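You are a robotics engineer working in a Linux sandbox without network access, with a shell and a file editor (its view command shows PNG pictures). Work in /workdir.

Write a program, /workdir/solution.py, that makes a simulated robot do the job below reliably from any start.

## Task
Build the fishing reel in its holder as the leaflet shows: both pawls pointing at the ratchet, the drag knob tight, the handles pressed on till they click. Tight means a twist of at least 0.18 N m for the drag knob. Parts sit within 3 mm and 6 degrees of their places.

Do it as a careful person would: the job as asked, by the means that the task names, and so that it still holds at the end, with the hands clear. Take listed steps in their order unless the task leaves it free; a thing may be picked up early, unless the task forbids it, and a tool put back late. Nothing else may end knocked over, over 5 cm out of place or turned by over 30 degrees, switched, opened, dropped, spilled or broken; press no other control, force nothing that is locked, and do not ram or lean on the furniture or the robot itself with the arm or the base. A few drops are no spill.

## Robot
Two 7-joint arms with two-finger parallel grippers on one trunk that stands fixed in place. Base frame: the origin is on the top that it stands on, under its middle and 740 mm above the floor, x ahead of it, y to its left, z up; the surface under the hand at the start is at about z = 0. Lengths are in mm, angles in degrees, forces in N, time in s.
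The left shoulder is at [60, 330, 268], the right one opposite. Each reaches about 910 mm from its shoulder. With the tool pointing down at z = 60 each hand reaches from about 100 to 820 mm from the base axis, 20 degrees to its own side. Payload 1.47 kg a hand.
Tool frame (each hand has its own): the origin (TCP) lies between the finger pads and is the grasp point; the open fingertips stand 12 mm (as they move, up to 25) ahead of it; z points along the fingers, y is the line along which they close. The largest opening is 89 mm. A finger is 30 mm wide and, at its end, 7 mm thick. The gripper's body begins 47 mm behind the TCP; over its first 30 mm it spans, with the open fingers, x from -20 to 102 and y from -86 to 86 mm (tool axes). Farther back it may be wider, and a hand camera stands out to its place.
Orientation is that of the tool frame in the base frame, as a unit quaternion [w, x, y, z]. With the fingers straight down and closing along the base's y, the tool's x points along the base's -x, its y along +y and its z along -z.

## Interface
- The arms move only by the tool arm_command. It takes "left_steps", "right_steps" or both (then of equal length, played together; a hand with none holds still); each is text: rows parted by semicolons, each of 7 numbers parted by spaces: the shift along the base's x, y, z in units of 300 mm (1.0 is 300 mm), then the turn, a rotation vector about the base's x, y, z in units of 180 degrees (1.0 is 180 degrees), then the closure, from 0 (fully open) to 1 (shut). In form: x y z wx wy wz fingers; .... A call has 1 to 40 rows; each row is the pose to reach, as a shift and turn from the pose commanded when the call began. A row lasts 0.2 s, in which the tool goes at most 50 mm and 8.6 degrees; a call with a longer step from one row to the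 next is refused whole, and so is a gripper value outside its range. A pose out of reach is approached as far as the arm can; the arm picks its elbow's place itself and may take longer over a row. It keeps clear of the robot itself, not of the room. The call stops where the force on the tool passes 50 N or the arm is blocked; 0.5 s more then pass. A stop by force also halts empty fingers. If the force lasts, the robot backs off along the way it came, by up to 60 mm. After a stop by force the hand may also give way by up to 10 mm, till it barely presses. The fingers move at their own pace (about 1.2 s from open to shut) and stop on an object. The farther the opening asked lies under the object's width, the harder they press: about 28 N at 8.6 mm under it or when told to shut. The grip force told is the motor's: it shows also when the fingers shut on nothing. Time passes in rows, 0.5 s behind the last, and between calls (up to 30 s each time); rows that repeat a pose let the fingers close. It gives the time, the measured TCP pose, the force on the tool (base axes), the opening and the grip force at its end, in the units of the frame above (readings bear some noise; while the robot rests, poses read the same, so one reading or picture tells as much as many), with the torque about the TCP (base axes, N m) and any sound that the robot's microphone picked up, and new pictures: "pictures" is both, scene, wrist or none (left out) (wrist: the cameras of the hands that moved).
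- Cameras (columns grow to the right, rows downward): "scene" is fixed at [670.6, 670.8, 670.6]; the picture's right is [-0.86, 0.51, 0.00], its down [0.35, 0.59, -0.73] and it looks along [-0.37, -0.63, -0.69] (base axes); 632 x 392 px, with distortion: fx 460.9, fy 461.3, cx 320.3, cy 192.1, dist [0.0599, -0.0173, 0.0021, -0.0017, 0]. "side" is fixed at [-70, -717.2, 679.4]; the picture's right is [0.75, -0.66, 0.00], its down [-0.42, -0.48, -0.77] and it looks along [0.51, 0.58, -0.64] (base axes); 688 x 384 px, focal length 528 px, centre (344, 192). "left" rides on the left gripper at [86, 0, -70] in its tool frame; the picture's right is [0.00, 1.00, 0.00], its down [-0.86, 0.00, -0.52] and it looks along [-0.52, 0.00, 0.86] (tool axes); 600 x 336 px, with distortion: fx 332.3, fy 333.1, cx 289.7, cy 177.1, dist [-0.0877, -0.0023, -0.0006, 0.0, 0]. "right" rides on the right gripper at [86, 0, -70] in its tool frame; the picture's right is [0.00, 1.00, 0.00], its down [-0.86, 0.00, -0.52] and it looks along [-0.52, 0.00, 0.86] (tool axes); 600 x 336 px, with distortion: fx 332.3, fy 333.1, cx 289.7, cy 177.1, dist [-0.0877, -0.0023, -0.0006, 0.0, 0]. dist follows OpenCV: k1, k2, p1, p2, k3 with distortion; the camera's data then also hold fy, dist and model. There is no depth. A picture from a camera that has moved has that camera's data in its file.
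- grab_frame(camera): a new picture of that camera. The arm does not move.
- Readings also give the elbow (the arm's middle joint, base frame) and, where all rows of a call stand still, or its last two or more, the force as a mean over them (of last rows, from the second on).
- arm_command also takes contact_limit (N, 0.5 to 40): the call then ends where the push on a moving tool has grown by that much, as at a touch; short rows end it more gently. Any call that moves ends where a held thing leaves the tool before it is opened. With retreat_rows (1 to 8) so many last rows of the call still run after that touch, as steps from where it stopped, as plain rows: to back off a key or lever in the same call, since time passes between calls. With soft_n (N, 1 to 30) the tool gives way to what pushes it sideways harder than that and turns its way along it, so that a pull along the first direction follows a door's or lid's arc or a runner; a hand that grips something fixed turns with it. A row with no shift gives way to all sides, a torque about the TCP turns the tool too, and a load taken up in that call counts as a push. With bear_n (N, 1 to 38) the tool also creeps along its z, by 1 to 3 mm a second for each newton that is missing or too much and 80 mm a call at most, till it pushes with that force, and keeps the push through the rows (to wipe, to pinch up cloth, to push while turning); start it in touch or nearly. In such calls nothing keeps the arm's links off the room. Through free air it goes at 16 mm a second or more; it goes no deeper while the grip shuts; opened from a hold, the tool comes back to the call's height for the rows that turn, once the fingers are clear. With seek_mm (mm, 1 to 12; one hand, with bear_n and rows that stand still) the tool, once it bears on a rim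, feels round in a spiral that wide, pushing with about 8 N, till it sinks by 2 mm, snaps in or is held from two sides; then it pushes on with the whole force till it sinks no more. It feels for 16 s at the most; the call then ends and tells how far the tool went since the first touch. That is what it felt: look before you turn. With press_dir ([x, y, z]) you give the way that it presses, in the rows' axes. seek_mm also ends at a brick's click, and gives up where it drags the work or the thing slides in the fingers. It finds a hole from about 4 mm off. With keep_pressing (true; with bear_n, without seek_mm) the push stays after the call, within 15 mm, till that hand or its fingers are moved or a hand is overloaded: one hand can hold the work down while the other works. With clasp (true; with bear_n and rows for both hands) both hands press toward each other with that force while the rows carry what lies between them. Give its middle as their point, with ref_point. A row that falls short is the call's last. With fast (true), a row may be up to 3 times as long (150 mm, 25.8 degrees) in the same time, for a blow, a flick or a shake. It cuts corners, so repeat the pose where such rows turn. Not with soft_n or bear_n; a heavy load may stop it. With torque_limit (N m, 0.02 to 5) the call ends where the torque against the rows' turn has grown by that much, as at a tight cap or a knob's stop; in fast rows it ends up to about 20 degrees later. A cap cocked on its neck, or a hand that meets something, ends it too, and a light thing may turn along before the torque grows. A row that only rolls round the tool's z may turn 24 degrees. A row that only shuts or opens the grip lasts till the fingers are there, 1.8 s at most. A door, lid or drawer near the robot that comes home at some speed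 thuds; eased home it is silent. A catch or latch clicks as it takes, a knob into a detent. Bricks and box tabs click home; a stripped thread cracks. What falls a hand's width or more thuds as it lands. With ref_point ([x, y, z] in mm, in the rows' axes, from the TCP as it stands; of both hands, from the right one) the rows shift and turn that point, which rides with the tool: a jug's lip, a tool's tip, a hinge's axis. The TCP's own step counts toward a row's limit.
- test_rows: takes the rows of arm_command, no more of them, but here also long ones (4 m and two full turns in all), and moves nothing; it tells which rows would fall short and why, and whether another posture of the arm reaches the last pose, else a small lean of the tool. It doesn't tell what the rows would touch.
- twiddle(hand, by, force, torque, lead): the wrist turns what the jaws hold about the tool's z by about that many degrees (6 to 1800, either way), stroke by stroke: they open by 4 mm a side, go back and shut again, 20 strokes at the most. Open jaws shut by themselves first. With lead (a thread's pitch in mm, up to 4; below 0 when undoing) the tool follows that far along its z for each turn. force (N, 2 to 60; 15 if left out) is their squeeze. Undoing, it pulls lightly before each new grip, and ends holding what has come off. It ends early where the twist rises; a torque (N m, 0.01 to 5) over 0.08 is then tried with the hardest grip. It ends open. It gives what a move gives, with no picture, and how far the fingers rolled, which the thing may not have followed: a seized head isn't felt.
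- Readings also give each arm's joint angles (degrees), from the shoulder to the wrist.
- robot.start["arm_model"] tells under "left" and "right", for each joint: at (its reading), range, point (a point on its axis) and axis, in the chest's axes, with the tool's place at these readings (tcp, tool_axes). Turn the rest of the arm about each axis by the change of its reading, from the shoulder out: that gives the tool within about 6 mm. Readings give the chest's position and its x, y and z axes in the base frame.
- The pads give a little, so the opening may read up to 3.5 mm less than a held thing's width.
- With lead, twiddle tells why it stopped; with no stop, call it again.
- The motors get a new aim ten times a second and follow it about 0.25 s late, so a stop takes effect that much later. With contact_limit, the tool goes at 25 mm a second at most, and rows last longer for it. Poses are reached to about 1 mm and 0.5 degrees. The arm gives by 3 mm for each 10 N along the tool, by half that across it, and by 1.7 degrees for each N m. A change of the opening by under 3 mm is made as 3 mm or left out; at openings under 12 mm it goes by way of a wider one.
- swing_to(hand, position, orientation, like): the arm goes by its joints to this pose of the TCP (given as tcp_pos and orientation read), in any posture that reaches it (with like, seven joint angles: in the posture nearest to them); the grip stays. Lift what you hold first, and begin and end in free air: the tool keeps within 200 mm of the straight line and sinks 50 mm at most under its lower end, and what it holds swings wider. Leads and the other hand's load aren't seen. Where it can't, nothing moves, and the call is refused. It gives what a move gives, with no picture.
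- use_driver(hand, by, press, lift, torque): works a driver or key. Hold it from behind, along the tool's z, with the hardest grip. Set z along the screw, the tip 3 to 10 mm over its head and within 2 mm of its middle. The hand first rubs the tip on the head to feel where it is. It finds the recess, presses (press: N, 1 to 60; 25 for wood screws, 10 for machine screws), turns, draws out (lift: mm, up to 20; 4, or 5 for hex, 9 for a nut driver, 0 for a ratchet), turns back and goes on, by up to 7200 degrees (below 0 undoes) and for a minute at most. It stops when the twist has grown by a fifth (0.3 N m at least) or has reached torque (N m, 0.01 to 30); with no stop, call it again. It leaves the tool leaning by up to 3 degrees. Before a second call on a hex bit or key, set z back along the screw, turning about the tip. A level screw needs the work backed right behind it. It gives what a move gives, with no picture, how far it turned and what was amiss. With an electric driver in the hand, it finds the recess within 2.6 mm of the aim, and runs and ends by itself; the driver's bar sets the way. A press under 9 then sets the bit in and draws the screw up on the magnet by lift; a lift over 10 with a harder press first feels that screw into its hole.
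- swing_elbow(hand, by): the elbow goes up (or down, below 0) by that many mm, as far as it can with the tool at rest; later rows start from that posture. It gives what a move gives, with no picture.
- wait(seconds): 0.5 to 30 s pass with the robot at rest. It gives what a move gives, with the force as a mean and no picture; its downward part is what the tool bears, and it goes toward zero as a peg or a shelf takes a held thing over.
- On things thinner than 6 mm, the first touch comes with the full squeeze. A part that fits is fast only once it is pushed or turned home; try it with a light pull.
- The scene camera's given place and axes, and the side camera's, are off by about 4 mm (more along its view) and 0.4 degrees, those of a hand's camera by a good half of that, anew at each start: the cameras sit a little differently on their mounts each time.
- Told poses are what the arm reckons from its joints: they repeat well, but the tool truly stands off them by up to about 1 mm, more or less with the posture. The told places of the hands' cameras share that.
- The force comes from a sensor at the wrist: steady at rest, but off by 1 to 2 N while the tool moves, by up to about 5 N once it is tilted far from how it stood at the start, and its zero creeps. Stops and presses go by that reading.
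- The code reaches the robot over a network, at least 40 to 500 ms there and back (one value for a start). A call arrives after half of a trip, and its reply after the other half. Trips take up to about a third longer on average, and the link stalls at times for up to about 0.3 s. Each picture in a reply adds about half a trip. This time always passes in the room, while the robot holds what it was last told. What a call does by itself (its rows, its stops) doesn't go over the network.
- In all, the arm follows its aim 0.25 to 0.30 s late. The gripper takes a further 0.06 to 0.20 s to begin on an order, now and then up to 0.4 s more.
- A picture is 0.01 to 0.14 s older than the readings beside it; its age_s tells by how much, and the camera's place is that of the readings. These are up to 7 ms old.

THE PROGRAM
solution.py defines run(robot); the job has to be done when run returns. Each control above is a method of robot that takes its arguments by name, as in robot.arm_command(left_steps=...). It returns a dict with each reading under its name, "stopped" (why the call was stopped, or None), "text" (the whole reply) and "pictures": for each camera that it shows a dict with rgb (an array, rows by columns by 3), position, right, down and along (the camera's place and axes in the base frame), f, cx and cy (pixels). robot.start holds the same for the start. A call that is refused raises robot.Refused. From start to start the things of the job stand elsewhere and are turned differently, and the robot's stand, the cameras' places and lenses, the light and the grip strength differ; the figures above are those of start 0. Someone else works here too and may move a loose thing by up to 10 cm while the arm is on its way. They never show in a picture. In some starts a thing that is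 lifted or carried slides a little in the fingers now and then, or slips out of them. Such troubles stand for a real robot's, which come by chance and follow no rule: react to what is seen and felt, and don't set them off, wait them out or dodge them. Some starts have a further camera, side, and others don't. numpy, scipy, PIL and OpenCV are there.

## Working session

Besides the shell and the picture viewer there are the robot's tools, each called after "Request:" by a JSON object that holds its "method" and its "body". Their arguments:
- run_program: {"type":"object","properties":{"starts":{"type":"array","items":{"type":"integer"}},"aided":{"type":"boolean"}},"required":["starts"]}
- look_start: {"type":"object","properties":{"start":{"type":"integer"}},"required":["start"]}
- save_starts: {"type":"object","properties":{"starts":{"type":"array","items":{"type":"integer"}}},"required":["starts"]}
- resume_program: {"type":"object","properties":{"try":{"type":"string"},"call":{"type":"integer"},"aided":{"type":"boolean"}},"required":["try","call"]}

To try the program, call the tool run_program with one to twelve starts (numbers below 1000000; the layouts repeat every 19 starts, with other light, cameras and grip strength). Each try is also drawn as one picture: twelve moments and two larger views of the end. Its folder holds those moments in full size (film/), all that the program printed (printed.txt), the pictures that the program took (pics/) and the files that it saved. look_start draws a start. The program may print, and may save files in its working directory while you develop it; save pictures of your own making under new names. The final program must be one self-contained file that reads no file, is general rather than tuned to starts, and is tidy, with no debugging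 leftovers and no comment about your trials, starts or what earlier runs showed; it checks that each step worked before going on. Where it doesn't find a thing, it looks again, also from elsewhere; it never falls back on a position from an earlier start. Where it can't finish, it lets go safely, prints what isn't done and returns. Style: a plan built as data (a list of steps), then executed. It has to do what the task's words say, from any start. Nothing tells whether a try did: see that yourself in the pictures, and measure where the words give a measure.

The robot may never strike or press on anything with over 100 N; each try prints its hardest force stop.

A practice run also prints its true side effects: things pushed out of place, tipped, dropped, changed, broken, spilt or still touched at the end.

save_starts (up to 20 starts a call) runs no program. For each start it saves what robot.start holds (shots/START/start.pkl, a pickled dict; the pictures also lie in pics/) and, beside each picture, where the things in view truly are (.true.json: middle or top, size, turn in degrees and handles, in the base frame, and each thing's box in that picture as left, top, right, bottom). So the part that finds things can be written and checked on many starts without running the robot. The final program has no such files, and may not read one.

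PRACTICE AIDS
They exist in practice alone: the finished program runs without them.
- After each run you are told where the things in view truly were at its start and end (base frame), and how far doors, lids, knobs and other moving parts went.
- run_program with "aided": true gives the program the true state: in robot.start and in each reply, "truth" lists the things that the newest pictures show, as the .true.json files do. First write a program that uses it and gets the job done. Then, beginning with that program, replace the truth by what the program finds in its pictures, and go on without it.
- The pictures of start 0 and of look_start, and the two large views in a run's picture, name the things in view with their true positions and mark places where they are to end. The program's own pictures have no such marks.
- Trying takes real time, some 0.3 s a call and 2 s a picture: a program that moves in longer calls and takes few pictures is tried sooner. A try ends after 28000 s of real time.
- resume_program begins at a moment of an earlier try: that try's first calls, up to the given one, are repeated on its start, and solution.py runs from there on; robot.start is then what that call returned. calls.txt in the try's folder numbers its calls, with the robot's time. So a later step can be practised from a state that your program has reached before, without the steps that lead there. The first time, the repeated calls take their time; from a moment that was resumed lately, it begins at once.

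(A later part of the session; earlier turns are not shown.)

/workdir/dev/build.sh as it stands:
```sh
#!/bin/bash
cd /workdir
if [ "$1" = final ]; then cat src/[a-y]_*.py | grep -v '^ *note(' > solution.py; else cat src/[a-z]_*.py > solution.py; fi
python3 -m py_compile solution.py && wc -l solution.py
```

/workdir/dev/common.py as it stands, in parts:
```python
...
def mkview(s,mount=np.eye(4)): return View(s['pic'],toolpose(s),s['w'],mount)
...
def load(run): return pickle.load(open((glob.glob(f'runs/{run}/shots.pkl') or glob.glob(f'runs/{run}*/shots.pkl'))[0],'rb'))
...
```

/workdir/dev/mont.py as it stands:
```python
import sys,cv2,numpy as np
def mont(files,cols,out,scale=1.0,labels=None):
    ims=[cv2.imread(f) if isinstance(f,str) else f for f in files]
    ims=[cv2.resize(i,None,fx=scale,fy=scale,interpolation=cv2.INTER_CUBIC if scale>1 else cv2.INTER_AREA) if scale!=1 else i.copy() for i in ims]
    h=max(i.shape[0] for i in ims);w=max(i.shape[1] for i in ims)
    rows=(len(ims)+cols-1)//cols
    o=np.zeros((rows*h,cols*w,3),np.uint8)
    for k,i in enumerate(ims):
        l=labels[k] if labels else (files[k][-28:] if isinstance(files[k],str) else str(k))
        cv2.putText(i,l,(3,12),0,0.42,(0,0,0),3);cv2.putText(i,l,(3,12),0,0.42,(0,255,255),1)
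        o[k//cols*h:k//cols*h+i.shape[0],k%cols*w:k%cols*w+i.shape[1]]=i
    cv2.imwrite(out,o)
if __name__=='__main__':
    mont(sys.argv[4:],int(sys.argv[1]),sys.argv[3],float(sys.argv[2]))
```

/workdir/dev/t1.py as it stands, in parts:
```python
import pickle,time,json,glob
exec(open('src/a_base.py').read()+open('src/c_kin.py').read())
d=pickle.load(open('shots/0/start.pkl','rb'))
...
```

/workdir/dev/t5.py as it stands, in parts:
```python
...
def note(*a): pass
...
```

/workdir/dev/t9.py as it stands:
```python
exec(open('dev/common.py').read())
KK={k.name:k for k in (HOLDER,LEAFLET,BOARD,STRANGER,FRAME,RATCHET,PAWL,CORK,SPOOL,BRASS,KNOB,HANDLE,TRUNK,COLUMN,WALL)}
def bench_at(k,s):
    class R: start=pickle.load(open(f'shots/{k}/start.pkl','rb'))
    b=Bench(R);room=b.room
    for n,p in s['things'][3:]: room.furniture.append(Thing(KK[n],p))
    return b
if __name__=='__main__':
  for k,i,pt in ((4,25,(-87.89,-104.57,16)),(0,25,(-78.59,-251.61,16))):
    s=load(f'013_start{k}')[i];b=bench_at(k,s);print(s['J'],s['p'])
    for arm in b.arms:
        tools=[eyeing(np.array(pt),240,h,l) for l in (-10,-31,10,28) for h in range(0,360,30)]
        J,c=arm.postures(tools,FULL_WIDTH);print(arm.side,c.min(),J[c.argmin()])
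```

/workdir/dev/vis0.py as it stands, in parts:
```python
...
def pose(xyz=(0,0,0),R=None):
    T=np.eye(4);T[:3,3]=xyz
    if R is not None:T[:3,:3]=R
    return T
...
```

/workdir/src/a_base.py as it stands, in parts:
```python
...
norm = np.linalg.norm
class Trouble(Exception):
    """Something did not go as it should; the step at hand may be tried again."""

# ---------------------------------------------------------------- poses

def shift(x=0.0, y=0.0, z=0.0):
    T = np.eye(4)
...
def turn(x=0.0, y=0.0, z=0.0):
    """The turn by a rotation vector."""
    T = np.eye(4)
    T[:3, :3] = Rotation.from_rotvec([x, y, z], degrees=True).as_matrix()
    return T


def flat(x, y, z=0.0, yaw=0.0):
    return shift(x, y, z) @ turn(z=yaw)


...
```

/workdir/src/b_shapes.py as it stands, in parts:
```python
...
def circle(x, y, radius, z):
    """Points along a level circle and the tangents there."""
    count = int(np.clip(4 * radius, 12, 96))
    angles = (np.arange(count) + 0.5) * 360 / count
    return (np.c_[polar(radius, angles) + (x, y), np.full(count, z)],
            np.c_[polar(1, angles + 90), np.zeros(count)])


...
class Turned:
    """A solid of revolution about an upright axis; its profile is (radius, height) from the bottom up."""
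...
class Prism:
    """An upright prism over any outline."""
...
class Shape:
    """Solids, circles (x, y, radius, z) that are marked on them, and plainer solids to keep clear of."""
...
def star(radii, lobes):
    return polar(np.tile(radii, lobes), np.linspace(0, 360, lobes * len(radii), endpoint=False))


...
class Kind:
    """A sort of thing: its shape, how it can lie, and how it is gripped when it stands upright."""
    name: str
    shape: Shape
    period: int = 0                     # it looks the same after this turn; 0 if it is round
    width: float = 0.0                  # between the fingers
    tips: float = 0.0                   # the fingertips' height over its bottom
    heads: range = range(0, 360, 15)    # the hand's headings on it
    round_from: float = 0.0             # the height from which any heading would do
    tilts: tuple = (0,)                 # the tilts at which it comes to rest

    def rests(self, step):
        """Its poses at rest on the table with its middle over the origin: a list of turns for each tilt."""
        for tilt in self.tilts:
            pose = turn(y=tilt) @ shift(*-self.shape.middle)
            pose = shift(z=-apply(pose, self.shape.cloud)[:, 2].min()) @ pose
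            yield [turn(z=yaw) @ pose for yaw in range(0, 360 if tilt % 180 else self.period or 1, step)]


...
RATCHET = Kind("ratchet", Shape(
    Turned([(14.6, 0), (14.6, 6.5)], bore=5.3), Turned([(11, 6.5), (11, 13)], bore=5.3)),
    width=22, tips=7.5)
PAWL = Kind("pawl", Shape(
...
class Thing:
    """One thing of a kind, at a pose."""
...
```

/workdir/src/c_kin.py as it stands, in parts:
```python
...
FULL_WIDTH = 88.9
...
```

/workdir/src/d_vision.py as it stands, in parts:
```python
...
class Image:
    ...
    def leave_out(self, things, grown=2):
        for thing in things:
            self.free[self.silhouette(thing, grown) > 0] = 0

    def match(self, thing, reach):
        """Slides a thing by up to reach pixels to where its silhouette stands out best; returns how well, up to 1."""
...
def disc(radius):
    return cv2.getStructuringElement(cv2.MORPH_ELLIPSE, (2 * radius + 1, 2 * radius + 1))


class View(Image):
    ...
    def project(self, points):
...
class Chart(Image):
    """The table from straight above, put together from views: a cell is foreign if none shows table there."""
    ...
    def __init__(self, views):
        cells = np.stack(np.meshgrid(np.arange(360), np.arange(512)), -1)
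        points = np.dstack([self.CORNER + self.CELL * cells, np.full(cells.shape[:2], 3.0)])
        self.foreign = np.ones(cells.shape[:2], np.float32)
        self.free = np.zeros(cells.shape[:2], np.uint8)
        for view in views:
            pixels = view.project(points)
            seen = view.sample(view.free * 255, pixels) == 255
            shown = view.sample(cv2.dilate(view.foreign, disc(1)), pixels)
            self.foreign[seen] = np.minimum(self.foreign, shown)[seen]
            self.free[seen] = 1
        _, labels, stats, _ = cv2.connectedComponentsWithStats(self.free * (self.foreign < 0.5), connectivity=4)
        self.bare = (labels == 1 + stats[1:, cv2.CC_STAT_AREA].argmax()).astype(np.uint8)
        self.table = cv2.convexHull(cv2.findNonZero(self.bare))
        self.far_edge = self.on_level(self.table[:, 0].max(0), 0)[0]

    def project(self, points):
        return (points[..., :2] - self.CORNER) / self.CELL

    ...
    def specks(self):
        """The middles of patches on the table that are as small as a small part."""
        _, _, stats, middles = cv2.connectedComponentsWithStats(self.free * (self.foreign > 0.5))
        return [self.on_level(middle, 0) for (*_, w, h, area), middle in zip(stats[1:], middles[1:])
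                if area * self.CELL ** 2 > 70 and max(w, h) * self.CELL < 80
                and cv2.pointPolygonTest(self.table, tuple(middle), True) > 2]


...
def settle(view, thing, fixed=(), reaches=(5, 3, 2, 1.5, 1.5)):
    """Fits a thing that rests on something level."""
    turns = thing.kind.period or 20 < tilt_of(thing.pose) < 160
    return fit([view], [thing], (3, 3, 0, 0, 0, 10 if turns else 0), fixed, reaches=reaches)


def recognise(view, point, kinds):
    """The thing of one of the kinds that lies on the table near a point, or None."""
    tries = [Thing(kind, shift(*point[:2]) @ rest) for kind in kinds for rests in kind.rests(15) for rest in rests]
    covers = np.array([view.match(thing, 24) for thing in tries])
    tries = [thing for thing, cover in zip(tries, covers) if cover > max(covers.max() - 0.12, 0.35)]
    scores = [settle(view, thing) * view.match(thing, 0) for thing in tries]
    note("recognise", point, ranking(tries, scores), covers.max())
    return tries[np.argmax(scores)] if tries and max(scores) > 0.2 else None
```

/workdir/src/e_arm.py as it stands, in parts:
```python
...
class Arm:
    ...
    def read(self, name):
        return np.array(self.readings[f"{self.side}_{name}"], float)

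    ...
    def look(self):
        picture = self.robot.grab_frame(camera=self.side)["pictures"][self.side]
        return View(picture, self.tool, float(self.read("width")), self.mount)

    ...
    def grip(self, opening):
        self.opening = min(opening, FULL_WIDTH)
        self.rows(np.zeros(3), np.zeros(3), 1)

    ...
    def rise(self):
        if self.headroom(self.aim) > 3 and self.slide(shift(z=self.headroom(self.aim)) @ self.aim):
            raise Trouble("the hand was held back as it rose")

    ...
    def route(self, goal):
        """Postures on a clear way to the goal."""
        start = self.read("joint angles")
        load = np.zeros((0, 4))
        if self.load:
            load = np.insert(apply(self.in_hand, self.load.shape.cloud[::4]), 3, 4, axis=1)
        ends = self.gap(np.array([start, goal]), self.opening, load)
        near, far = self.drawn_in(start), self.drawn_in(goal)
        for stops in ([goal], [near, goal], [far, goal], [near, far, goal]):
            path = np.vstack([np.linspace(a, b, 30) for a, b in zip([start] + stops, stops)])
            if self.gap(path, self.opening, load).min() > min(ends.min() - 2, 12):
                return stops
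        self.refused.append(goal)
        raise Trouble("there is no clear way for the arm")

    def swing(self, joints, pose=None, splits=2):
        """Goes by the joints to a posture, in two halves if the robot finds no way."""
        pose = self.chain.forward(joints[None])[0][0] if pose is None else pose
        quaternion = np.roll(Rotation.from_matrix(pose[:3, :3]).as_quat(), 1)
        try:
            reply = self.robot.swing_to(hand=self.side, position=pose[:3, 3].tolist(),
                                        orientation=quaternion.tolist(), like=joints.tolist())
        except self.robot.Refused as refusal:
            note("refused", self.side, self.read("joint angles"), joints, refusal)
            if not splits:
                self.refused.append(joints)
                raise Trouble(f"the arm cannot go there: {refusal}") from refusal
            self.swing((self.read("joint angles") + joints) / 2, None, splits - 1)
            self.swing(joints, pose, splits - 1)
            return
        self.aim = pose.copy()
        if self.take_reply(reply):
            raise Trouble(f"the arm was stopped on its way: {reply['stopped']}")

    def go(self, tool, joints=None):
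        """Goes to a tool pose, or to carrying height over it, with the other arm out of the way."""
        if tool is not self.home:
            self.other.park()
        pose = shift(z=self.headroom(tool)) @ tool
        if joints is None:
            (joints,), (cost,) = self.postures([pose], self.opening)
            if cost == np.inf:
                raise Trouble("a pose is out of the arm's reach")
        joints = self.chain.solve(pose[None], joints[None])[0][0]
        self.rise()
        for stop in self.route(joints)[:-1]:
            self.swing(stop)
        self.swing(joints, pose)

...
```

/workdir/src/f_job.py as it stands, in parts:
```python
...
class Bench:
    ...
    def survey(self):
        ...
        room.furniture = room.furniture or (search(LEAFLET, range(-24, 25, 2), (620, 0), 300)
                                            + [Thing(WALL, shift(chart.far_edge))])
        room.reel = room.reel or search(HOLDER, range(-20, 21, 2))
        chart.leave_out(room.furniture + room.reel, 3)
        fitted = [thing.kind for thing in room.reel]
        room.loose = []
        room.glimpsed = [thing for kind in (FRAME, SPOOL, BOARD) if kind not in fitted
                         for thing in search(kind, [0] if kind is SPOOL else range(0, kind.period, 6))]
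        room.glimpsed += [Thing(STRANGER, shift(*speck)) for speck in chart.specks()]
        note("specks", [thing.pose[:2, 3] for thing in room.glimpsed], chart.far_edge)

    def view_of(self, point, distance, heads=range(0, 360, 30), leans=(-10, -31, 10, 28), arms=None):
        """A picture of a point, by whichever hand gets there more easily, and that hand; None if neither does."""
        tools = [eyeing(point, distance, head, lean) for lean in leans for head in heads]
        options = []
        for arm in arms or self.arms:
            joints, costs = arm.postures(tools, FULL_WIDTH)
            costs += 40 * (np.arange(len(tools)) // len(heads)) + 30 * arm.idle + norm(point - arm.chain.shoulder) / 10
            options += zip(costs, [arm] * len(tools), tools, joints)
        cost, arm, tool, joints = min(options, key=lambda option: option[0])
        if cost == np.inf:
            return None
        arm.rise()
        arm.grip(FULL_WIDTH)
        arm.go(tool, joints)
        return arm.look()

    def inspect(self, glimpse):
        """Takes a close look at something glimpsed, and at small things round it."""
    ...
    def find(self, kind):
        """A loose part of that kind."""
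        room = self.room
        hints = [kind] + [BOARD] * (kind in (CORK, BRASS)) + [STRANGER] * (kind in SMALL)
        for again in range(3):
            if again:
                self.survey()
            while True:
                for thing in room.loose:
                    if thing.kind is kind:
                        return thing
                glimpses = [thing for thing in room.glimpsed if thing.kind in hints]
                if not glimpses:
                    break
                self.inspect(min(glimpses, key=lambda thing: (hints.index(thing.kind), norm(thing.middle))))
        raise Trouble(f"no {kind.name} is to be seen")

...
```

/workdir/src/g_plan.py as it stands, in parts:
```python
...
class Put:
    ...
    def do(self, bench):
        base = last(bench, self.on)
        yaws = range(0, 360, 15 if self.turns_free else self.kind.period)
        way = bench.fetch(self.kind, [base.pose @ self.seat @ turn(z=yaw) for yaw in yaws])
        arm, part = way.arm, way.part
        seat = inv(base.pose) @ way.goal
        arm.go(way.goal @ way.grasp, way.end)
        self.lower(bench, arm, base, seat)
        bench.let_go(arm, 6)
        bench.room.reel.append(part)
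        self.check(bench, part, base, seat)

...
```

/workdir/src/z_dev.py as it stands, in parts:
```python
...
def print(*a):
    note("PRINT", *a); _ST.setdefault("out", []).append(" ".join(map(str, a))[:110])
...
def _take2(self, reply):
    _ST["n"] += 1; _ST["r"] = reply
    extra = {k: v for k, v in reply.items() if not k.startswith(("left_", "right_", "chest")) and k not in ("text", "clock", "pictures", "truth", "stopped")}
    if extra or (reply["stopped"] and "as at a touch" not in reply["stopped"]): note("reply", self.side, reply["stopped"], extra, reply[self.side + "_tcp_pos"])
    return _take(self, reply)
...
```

View /workdir/dev/o.png

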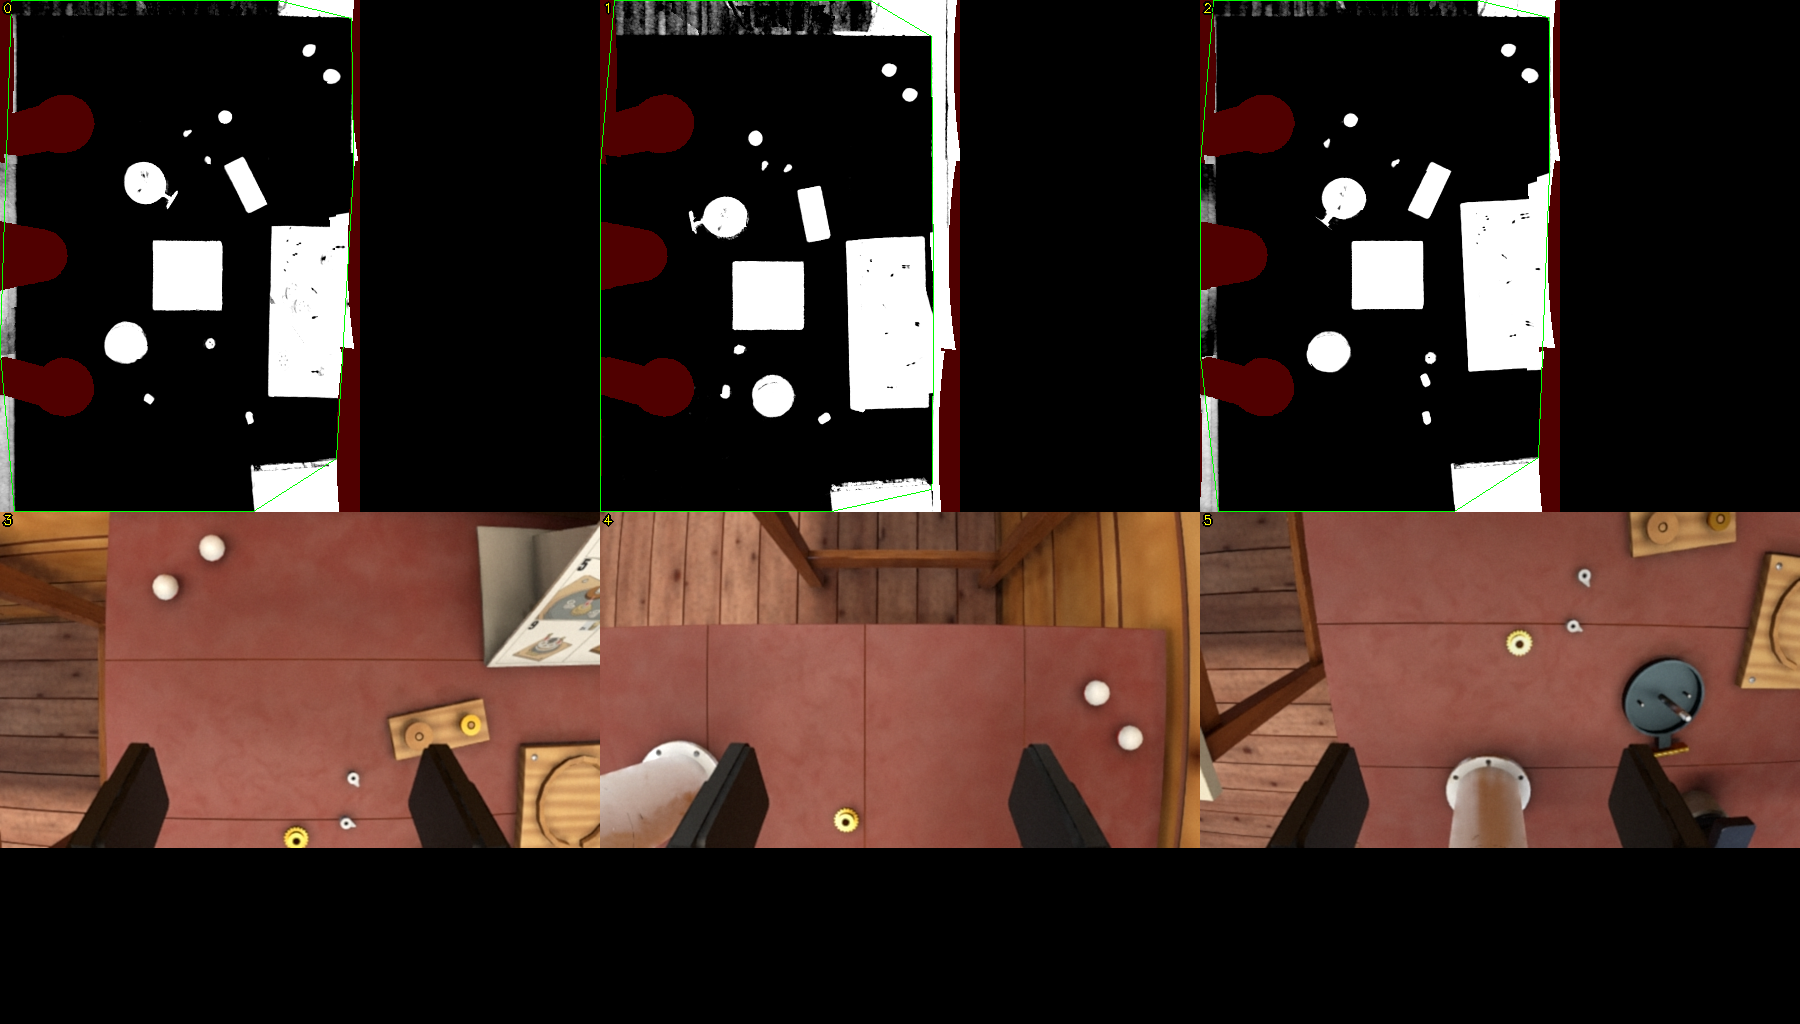

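```bash
cd /workdir; cat > dev/t11.py <<'E'
exec(open('dev/common.py').read())
V=[]
for run,i in (('013_start0',31),('013_start1',26),('013_start1',45)):
    s=load(run)[i];v=mkview(s,s['mount'])
    t=[t for t in s['truth'] if 'ratchet' in t['name']][0];V.append((v,t))
for name,sh,per in [('r%.1f'%r,Shape(Turned([(r, 0), (r, 6.5)], bore=5.3), Turned([(11, 6.5), (11, 13)], bore=5.3)),0) for r in (14.6,15,15.4,15.8)]+[
   ('star%.1f/%.1f'%(a,b),Shape(Prism(star([a,b],22),0,h), Turned([(11, h), (11, 13)], bore=5.3)),16) for a,b,h in ((14,16.4,6.5),(14.3,16.2,6),(14.5,16.5,6))]:
    k=Kind('r',sh,period=per);o=[]
    for v,t in V:
        best=[]
        for y in (0,8):
            th=Thing(k,flat(*t['centre'][:2],0,y));c=v.match(th,24);s=settle(v,th);best.append((round(s*v.match(th,0),2),round(c,2),th.pose[:2,3]))
        o.append(max(best,key=lambda b:b[0]))
    print(name,o)
E
python3 dev/t11.py
```

```text
r14.6 [(np.float64(0.14), 0.44, array([461.34, 346.04])), (np.float64(0.27), 0.55, array([286.35, 291.14])), (np.float64(0.1), 0.44, array([287.18, 290.87]))]
r15.0 [(np.float64(0.21), 0.46, array([461.16, 346.07])), (np.float64(0.36), 0.62, array([286.29, 291.  ])), (np.float64(0.19), 0.46, array([287.25, 291.27]))]
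r15.4 [(np.float64(0.27), 0.55, array([460.98, 346.02])), (np.float64(0.42), 0.72, array([286.24, 291.06])), (np.float64(0.27), 0.52, array([287.22, 291.13]))]
r15.8 [(np.float64(0.29), 0.66, array([460.03, 346.15])), (np.float64(0.46), 0.82, array([286.4 , 291.03])), (np.float64(0.31), 0.61, array([287.2, 291. ]))]
star14.0/16.4 [(np.float64(0.4), 0.84, array([461.01, 345.95])), (np.float64(0.52), 0.89, array([286.45, 291.03])), (np.float64(0.4), 0.77, array([287.15, 291.07]))]
star14.3/16.2 [(np.float64(0.35), 0.77, array([461.22, 345.92])), (np.float64(0.51), 0.86, array([286.43, 291.19])), (np.float64(0.36), 0.72, array([287.21, 291.15]))]
star14.5/16.5 [(np.float64(0.38), 0.83, array([461.27, 345.95])), (np.float64(0.54), 0.88, array([286.44, 291.22])), (np.float64(0.4), 0.78, array([287.22, 291.11]))]
```

```bash
cd /workdir; python3 - <<'E'
import re
def sub(f,a,b,n=1):
    s=open('src/'+f).read();assert s.count(a)>=1,(f,a);open('src/'+f,'w').write(s.replace(a,b,n))
sub('b_shapes.py','''    Turned([(14.6, 0), (14.6, 6.5)], bore=5.3), Turned([(11, 6.5), (11, 13)], bore=5.3)),
    width=22, tips=7.5)''','''    Prism(star([14.2, 16.4], 22), 0, 6.5), Turned([(11, 6.5), (11, 13)], bore=5.3),
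    bulk=[Turned([(16, 0), (16, 6.5)]), Turned([(11, 6.5), (11, 13)])]),
    period=360 / 22, width=22, tips=7.5)''')
sub('b_shapes.py','''    period: int = 0                     # it''','''    period: float = 0                   # it''')
sub('b_shapes.py','''            yield [turn(z=yaw) @ pose for yaw in range(0, 360 if tilt % 180 else self.period or 1, step)]''',
'''            period = 360 if tilt % 180 else self.period
            yield [turn(z=yaw) @ pose for yaw in (np.arange(0, period, min(step, period / 2)) if period else [0])]''')
sub('d_vision.py','''        _, labels, stats, _ = cv2.connectedComponentsWithStats(self.free * (self.foreign < 0.5), connectivity=4)
        self.bare''','''        plain = cv2.morphologyEx(self.free * (self.foreign < 0.2), cv2.MORPH_OPEN, disc(4))
        _, labels, stats, _ = cv2.connectedComponentsWithStats(plain, connectivity=4)
        self.bare''')
sub('z_dev.py','''"left_", "right_", "chest")''','''"left", "right", "chest")''')
E
cat > dev/t10.py <<'E'
exec(open('dev/t9.py').read().split("if __name__")[0])
ims=[]
for run in ['013_start0','013_start1','013_start4']+['011_start%d'%k for k in (2,5,8,9,10,11,14,15,18)]:
    k=int(run.split('start')[1]);S=load(run);b=bench_at(k,dict(things=[]));V=[mkview(s) for s in S[:10 if run<'012' else 10] if 'q' in s][:10 if run>'012' else 8]
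    for v in V: v.leave_out(b.room.body)
    c=Chart(V);im=np.dstack([c.foreign*255*c.free,c.foreign*255*c.free+60*c.bare,c.foreign*255*c.free+80*(1-c.free)]).astype(np.uint8)
    cv2.polylines(im,[c.table],True,(0,255,0))
    for p in c.specks(): cv2.circle(im,tuple(c.project(p).astype(int)),10,(255,0,255))
    ims.append(im[::-1].copy())
mont(ims,6,'dev/o.png',0.85)
E
python3 dev/t10.py
```

```text
(no output)
```

View /workdir/dev/o.png

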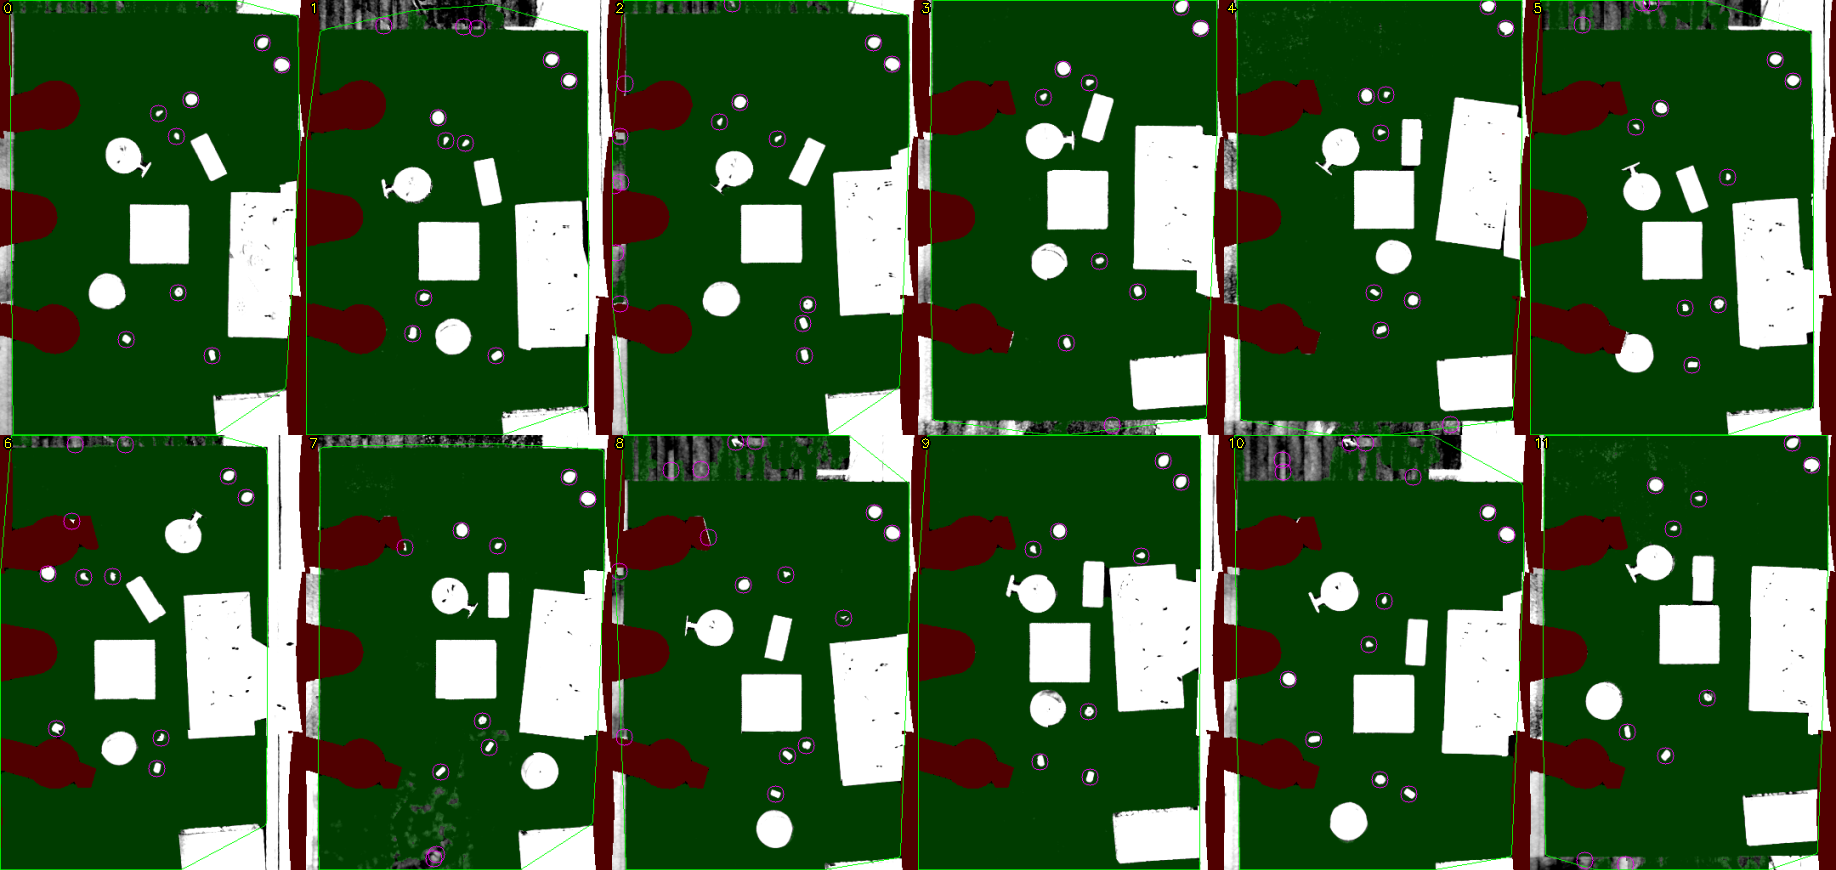

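```bash
cd /workdir; cat > dev/sub.py <<'E'
def sub(f,a,b,n=1):
    s=open('/workdir/src/'+f).read();assert s.count(a)>=1,(f,a);open('/workdir/src/'+f,'w').write(s.replace(a,b,n))
def between(f,a,b,new):
    s=open('/workdir/src/'+f).read();i=s.index(a);j=s.index(b,i) if b else len(s);open('/workdir/src/'+f,'w').write(s[:i]+new+s[j:])
E
python3 - <<'E'
exec(open('dev/sub.py').read())
sub('f_job.py','''        cost, arm, tool, joints = min(options, key=lambda option: option[0])
        if cost == np.inf:
            return None
        arm.rise()
        arm.grip(FULL_WIDTH)
        arm.go(tool, joints)
        return arm.look()
''','''        for cost, arm, tool, joints in sorted(options, key=lambda option: option[0])[:4]:
            if cost < np.inf:
                arm.rise()
                arm.grip(FULL_WIDTH)
                try:
                    arm.go(tool, joints)
                except NoWay:
                    continue
                return arm.look()
        return None
''')
sub('f_job.py','''for speck in chart.specks()]''','''for speck in chart.specks()
                          if speck[0] > -20 and abs(speck[1]) < 560]''')
sub('f_job.py','''                self.inspect(min(glimpses, key=lambda thing: (hints.index(thing.kind), norm(thing.middle))))''',
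'''                self.inspect(min(glimpses, key=lambda thing: (hints.index(thing.kind), norm(thing.middle - (300, 0, 0)))))''')
sub('a_base.py','''

# ---------------------------------------------------------------- poses''','''

class NoWay(Trouble):
    """An arm cannot get to where it was to go."""


# ---------------------------------------------------------------- poses''')
sub('e_arm.py','raise Trouble("there is no clear way','note("no way", self.side, start, goal, ends)\n        raise NoWay("there is no clear way')
sub('e_arm.py','raise Trouble(f"the arm cannot go','raise NoWay(f"the arm cannot go')
sub('e_arm.py','raise Trouble("a pose is out','raise NoWay("a pose is out')
sub('d_vision.py','max(covers.max() - 0.12, 0.35)','max(covers.max() - 0.15, 0.35)')
sub('d_vision.py','max(scores) > 0.2 else','max(scores) > 0.3 else')
sub('g_plan.py','yaws = range(0, 360, 15 if self.turns_free else self.kind.period)','yaws = range(0, 360, 15 if self.turns_free else self.kind.period)')
E
dev/build.sh
```

```text
1426 solution.py
```

Request:
{"method": "run_program", "body": {"starts": [0,1,4,5], "aided": true}}

```text
start 0: the program ran to its end; ended at 578 s after 393 calls; force stops 0; side effects: none; picture: runs/014_start0/film.png
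truly, at the start (base frame, mm): reel frame middle [275.0, 171.0, 37.0], turned 59.0 degrees; brass ratchet middle [462.0, 346.0, 7.0], turned -123.0 degrees; steel pawl middle [369.0, 306.0, 6.0], turned 28.0 degrees; steel pawl middle [421.0, 236.0, 6.0], turned -69.0 degrees; cork washer middle [497.0, 206.0, 23.0], turned -63.0 degrees; reel spool middle [215.0, -217.0, 19.0], turned -46.0 degrees; brass washer middle [528.0, 143.0, 22.0], turned -63.0 degrees; drag knob middle [420.0, -219.0, 8.0], turned -32.0 degrees; reel handle middle [271.0, -356.0, 8.0], turned -37.0 degrees; reel handle middle [519.0, -404.0, 8.0], turned -73.0 degrees; fishing reel leaflet middle [667.0, -141.0, 133.0], turned -91.0 degrees; peg board middle [512.0, 174.0, 12.0], turned -63.0 degrees
truly, at the end (base frame, mm): reel frame middle [360.0, -49.0, 53.0], turned -91.0 degrees; brass ratchet middle [375.0, -49.0, 27.0], turned -172.0 degrees; steel pawl middle [244.0, 76.0, 6.0], turned -45.0 degrees; steel pawl middle [374.0, -78.0, 26.0], turned 89.0 degrees; cork washer middle [497.0, 206.0, 23.0], turned -63.0 degrees; reel spool middle [215.0, -217.0, 19.0], turned -46.0 degrees; brass washer middle [528.0, 143.0, 22.0], turned -63.0 degrees; drag knob middle [420.0, -219.0, 8.0], turned -32.0 degrees; reel handle middle [271.0, -356.0, 8.0], turned -37.0 degrees; reel handle middle [519.0, -404.0, 8.0], turned -73.0 degrees
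put the pawl on the frame: the pawl does not go on
put the pawl on the frame: the pawl does not go on
put the pawl on the frame: the pawl does not go on
put the pawl on the frame: the pawl does not go on
Not done: put the pawl on the frame; put the cork washer on the frame; put the spool on the frame; put the bra

start 1: the program ran to its end; ended at 1173 s after 649 calls; force stops 0; side effects: none; picture: runs/014_start1/film.png
truly, at the start (base frame, mm): reel frame middle [200.0, 90.0, 37.0], turned -79.0 degrees; brass ratchet middle [286.0, 292.0, 7.0], turned 0.0 degrees; steel pawl middle [365.0, 216.0, 6.0], turned -147.0 degrees; steel pawl middle [307.0, 223.0, 6.0], turned -116.0 degrees; cork washer middle [424.0, 138.0, 23.0], turned -79.0 degrees; reel spool middle [329.0, -351.0, 19.0], turned 37.0 degrees; brass washer middle [438.0, 69.0, 22.0], turned -79.0 degrees; drag knob middle [246.0, -233.0, 8.0], turned 163.0 degrees; reel handle middle [212.0, -341.0, 8.0], turned 87.0 degrees; reel handle middle [458.0, -406.0, 8.0], turned -148.0 degrees; fishing reel leaflet middle [615.0, -170.0, 133.0], turned -88.0 degrees; peg board middle [431.0, 103.0, 12.0], turned -79.0 degrees
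truly, at the end (base frame, mm): reel frame middle [312.0, -99.0, 53.0], turned -91.0 degrees; steel pawl middle [326.0, -128.0, 26.0], turned 87.0 degrees; cork washer middle [325.0, -100.0, 35.0], turned -107.0 degrees; reel spool middle [326.0, -100.0, 56.0], turned 88.0 degrees; brass washer middle [326.0, -100.0, 75.0], turned -107.0 degrees; drag knob middle [326.0, -100.0, 85.0], turned 169.0 degrees; reel handle middle [280.0, -440.0, 13.0], turned -33.0 degrees; reel handle middle [327.0, -60.0, 76.0], turned 26.0 degrees
press the handle home: the handle did not click
press the handle home: the handle did not click
press the handle home: the handle did not click
press the handle home: the handle did not click
Not done: press the handle home; put the handle on the spool; press the handle home

start 4: the program ran to its end; ended at 286 s after 179 calls; force stops 0; side effects: none; picture: runs/014_start4/film.png
truly, at the start (base frame, mm): reel frame middle [252.0, 129.0, 37.0], turned -39.0 degrees; brass ratchet middle [277.0, 335.0, 7.0], turned -5.0 degrees; steel pawl middle [219.0, 280.0, 6.0], turned 65.0 degrees; steel pawl middle [389.0, 230.0, 6.0], turned 45.0 degrees; cork washer middle [489.0, 192.0, 23.0], turned -116.0 degrees; reel spool middle [221.0, -240.0, 19.0], turned 51.0 degrees; brass washer middle [459.0, 129.0, 22.0], turned -116.0 degrees; drag knob middle [470.0, -259.0, 8.0], turned 39.0 degrees; reel handle middle [460.0, -314.0, 8.0], turned 110.0 degrees; reel handle middle [462.0, -407.0, 8.0], turned 100.0 degrees; fishing reel leaflet middle [656.0, -77.0, 133.0], turned -87.0 degrees; peg board middle [474.0, 161.0, 12.0], turned -116.0 degrees; fishing bobber middle [665.0, 510.0, 15.0], turned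 -90.0 degrees; fishing bobber middle [715.0, 450.0, 15.0], turned -90.0 degrees
truly, at the end (base frame, mm): reel frame middle [361.0, -49.0, 53.0], turned -91.0 degrees; brass ratchet middle [374.0, -49.0, 27.0], turned -49.0 degrees; steel pawl middle [219.0, 280.0, 6.0], turned 65.0 degrees; steel pawl middle [337.0, -260.0, 6.0], turned -179.0 degrees; cork washer middle [489.0, 192.0, 23.0], turned -116.0 degrees; reel spool middle [221.0, -240.0, 19.0], turned 51.0 degrees; brass washer middle [459.0, 129.0, 22.0], turned -116.0 degrees; drag knob middle [470.0, -259.0, 8.0], turned 39.0 degrees; reel handle middle [460.0, -314.0, 8.0], turned 110.0 degrees; reel handle middle [462.0, -407.0, 8.0], turned 100.0 degrees
put the pawl on the frame: the pawl does not go on
put the pawl on the frame: the arm cannot go there: it found no way there; nothing moved
put the pawl on the frame: the arm cannot go there: it found no way there; nothing moved
put the pawl on the frame: the arm cannot go there: it found no way there; nothing moved
Not done: put the pawl on the frame; put the pawl on the frame; put the cork washer on the frame; put the spoo

start 5: the program ran to its end; ended at 1136 s after 708 calls; force stops 0; side effects: none; picture: runs/014_start5/film.png
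truly, at the start (base frame, mm): reel frame middle [234.0, 188.0, 37.0], turned -38.0 degrees; brass ratchet middle [317.0, 355.0, 7.0], turned 88.0 degrees; steel pawl middle [359.0, 249.0, 6.0], turned 0.0 degrees; steel pawl middle [376.0, 360.0, 6.0], turned 21.0 degrees; cork washer middle [448.0, 254.0, 23.0], turned -91.0 degrees; reel spool middle [395.0, -116.0, 19.0], turned -60.0 degrees; brass washer middle [447.0, 184.0, 22.0], turned -91.0 degrees; drag knob middle [452.0, -246.0, 8.0], turned -15.0 degrees; reel handle middle [340.0, -219.0, 8.0], turned -35.0 degrees; reel handle middle [359.0, -332.0, 8.0], turned 16.0 degrees; fishing reel leaflet middle [641.0, 128.0, 133.0], turned -98.0 degrees; peg board middle [447.0, 219.0, 12.0], turned -91.0 degrees
truly, at the end (base frame, mm): reel frame middle [362.0, 51.0, 53.0], turned -91.0 degrees; brass ratchet middle [376.0, 50.0, 26.0], turned 24.0 degrees; steel pawl middle [376.0, 78.0, 26.0], turned -89.0 degrees; steel pawl middle [375.0, 22.0, 26.0], turned 89.0 degrees; cork washer middle [375.0, 50.0, 35.0], turned -122.0 degrees; reel spool middle [376.0, 50.0, 56.0], turned -92.0 degrees; brass washer middle [375.0, 50.0, 75.0], turned -109.0 degrees; drag knob middle [376.0, 50.0, 85.0], turned 3.0 degrees; reel handle middle [377.0, 90.0, 76.0], turned 45.0 degrees; reel handle middle [359.0, -332.0, 8.0], turned 16.0 degrees
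press the handle home: the handle did not click
press the handle home: the handle did not click
press the handle home: the handle did not click
press the handle home: the handle did not click
Not done: press the handle home; put the handle on the spool; press the handle home
```

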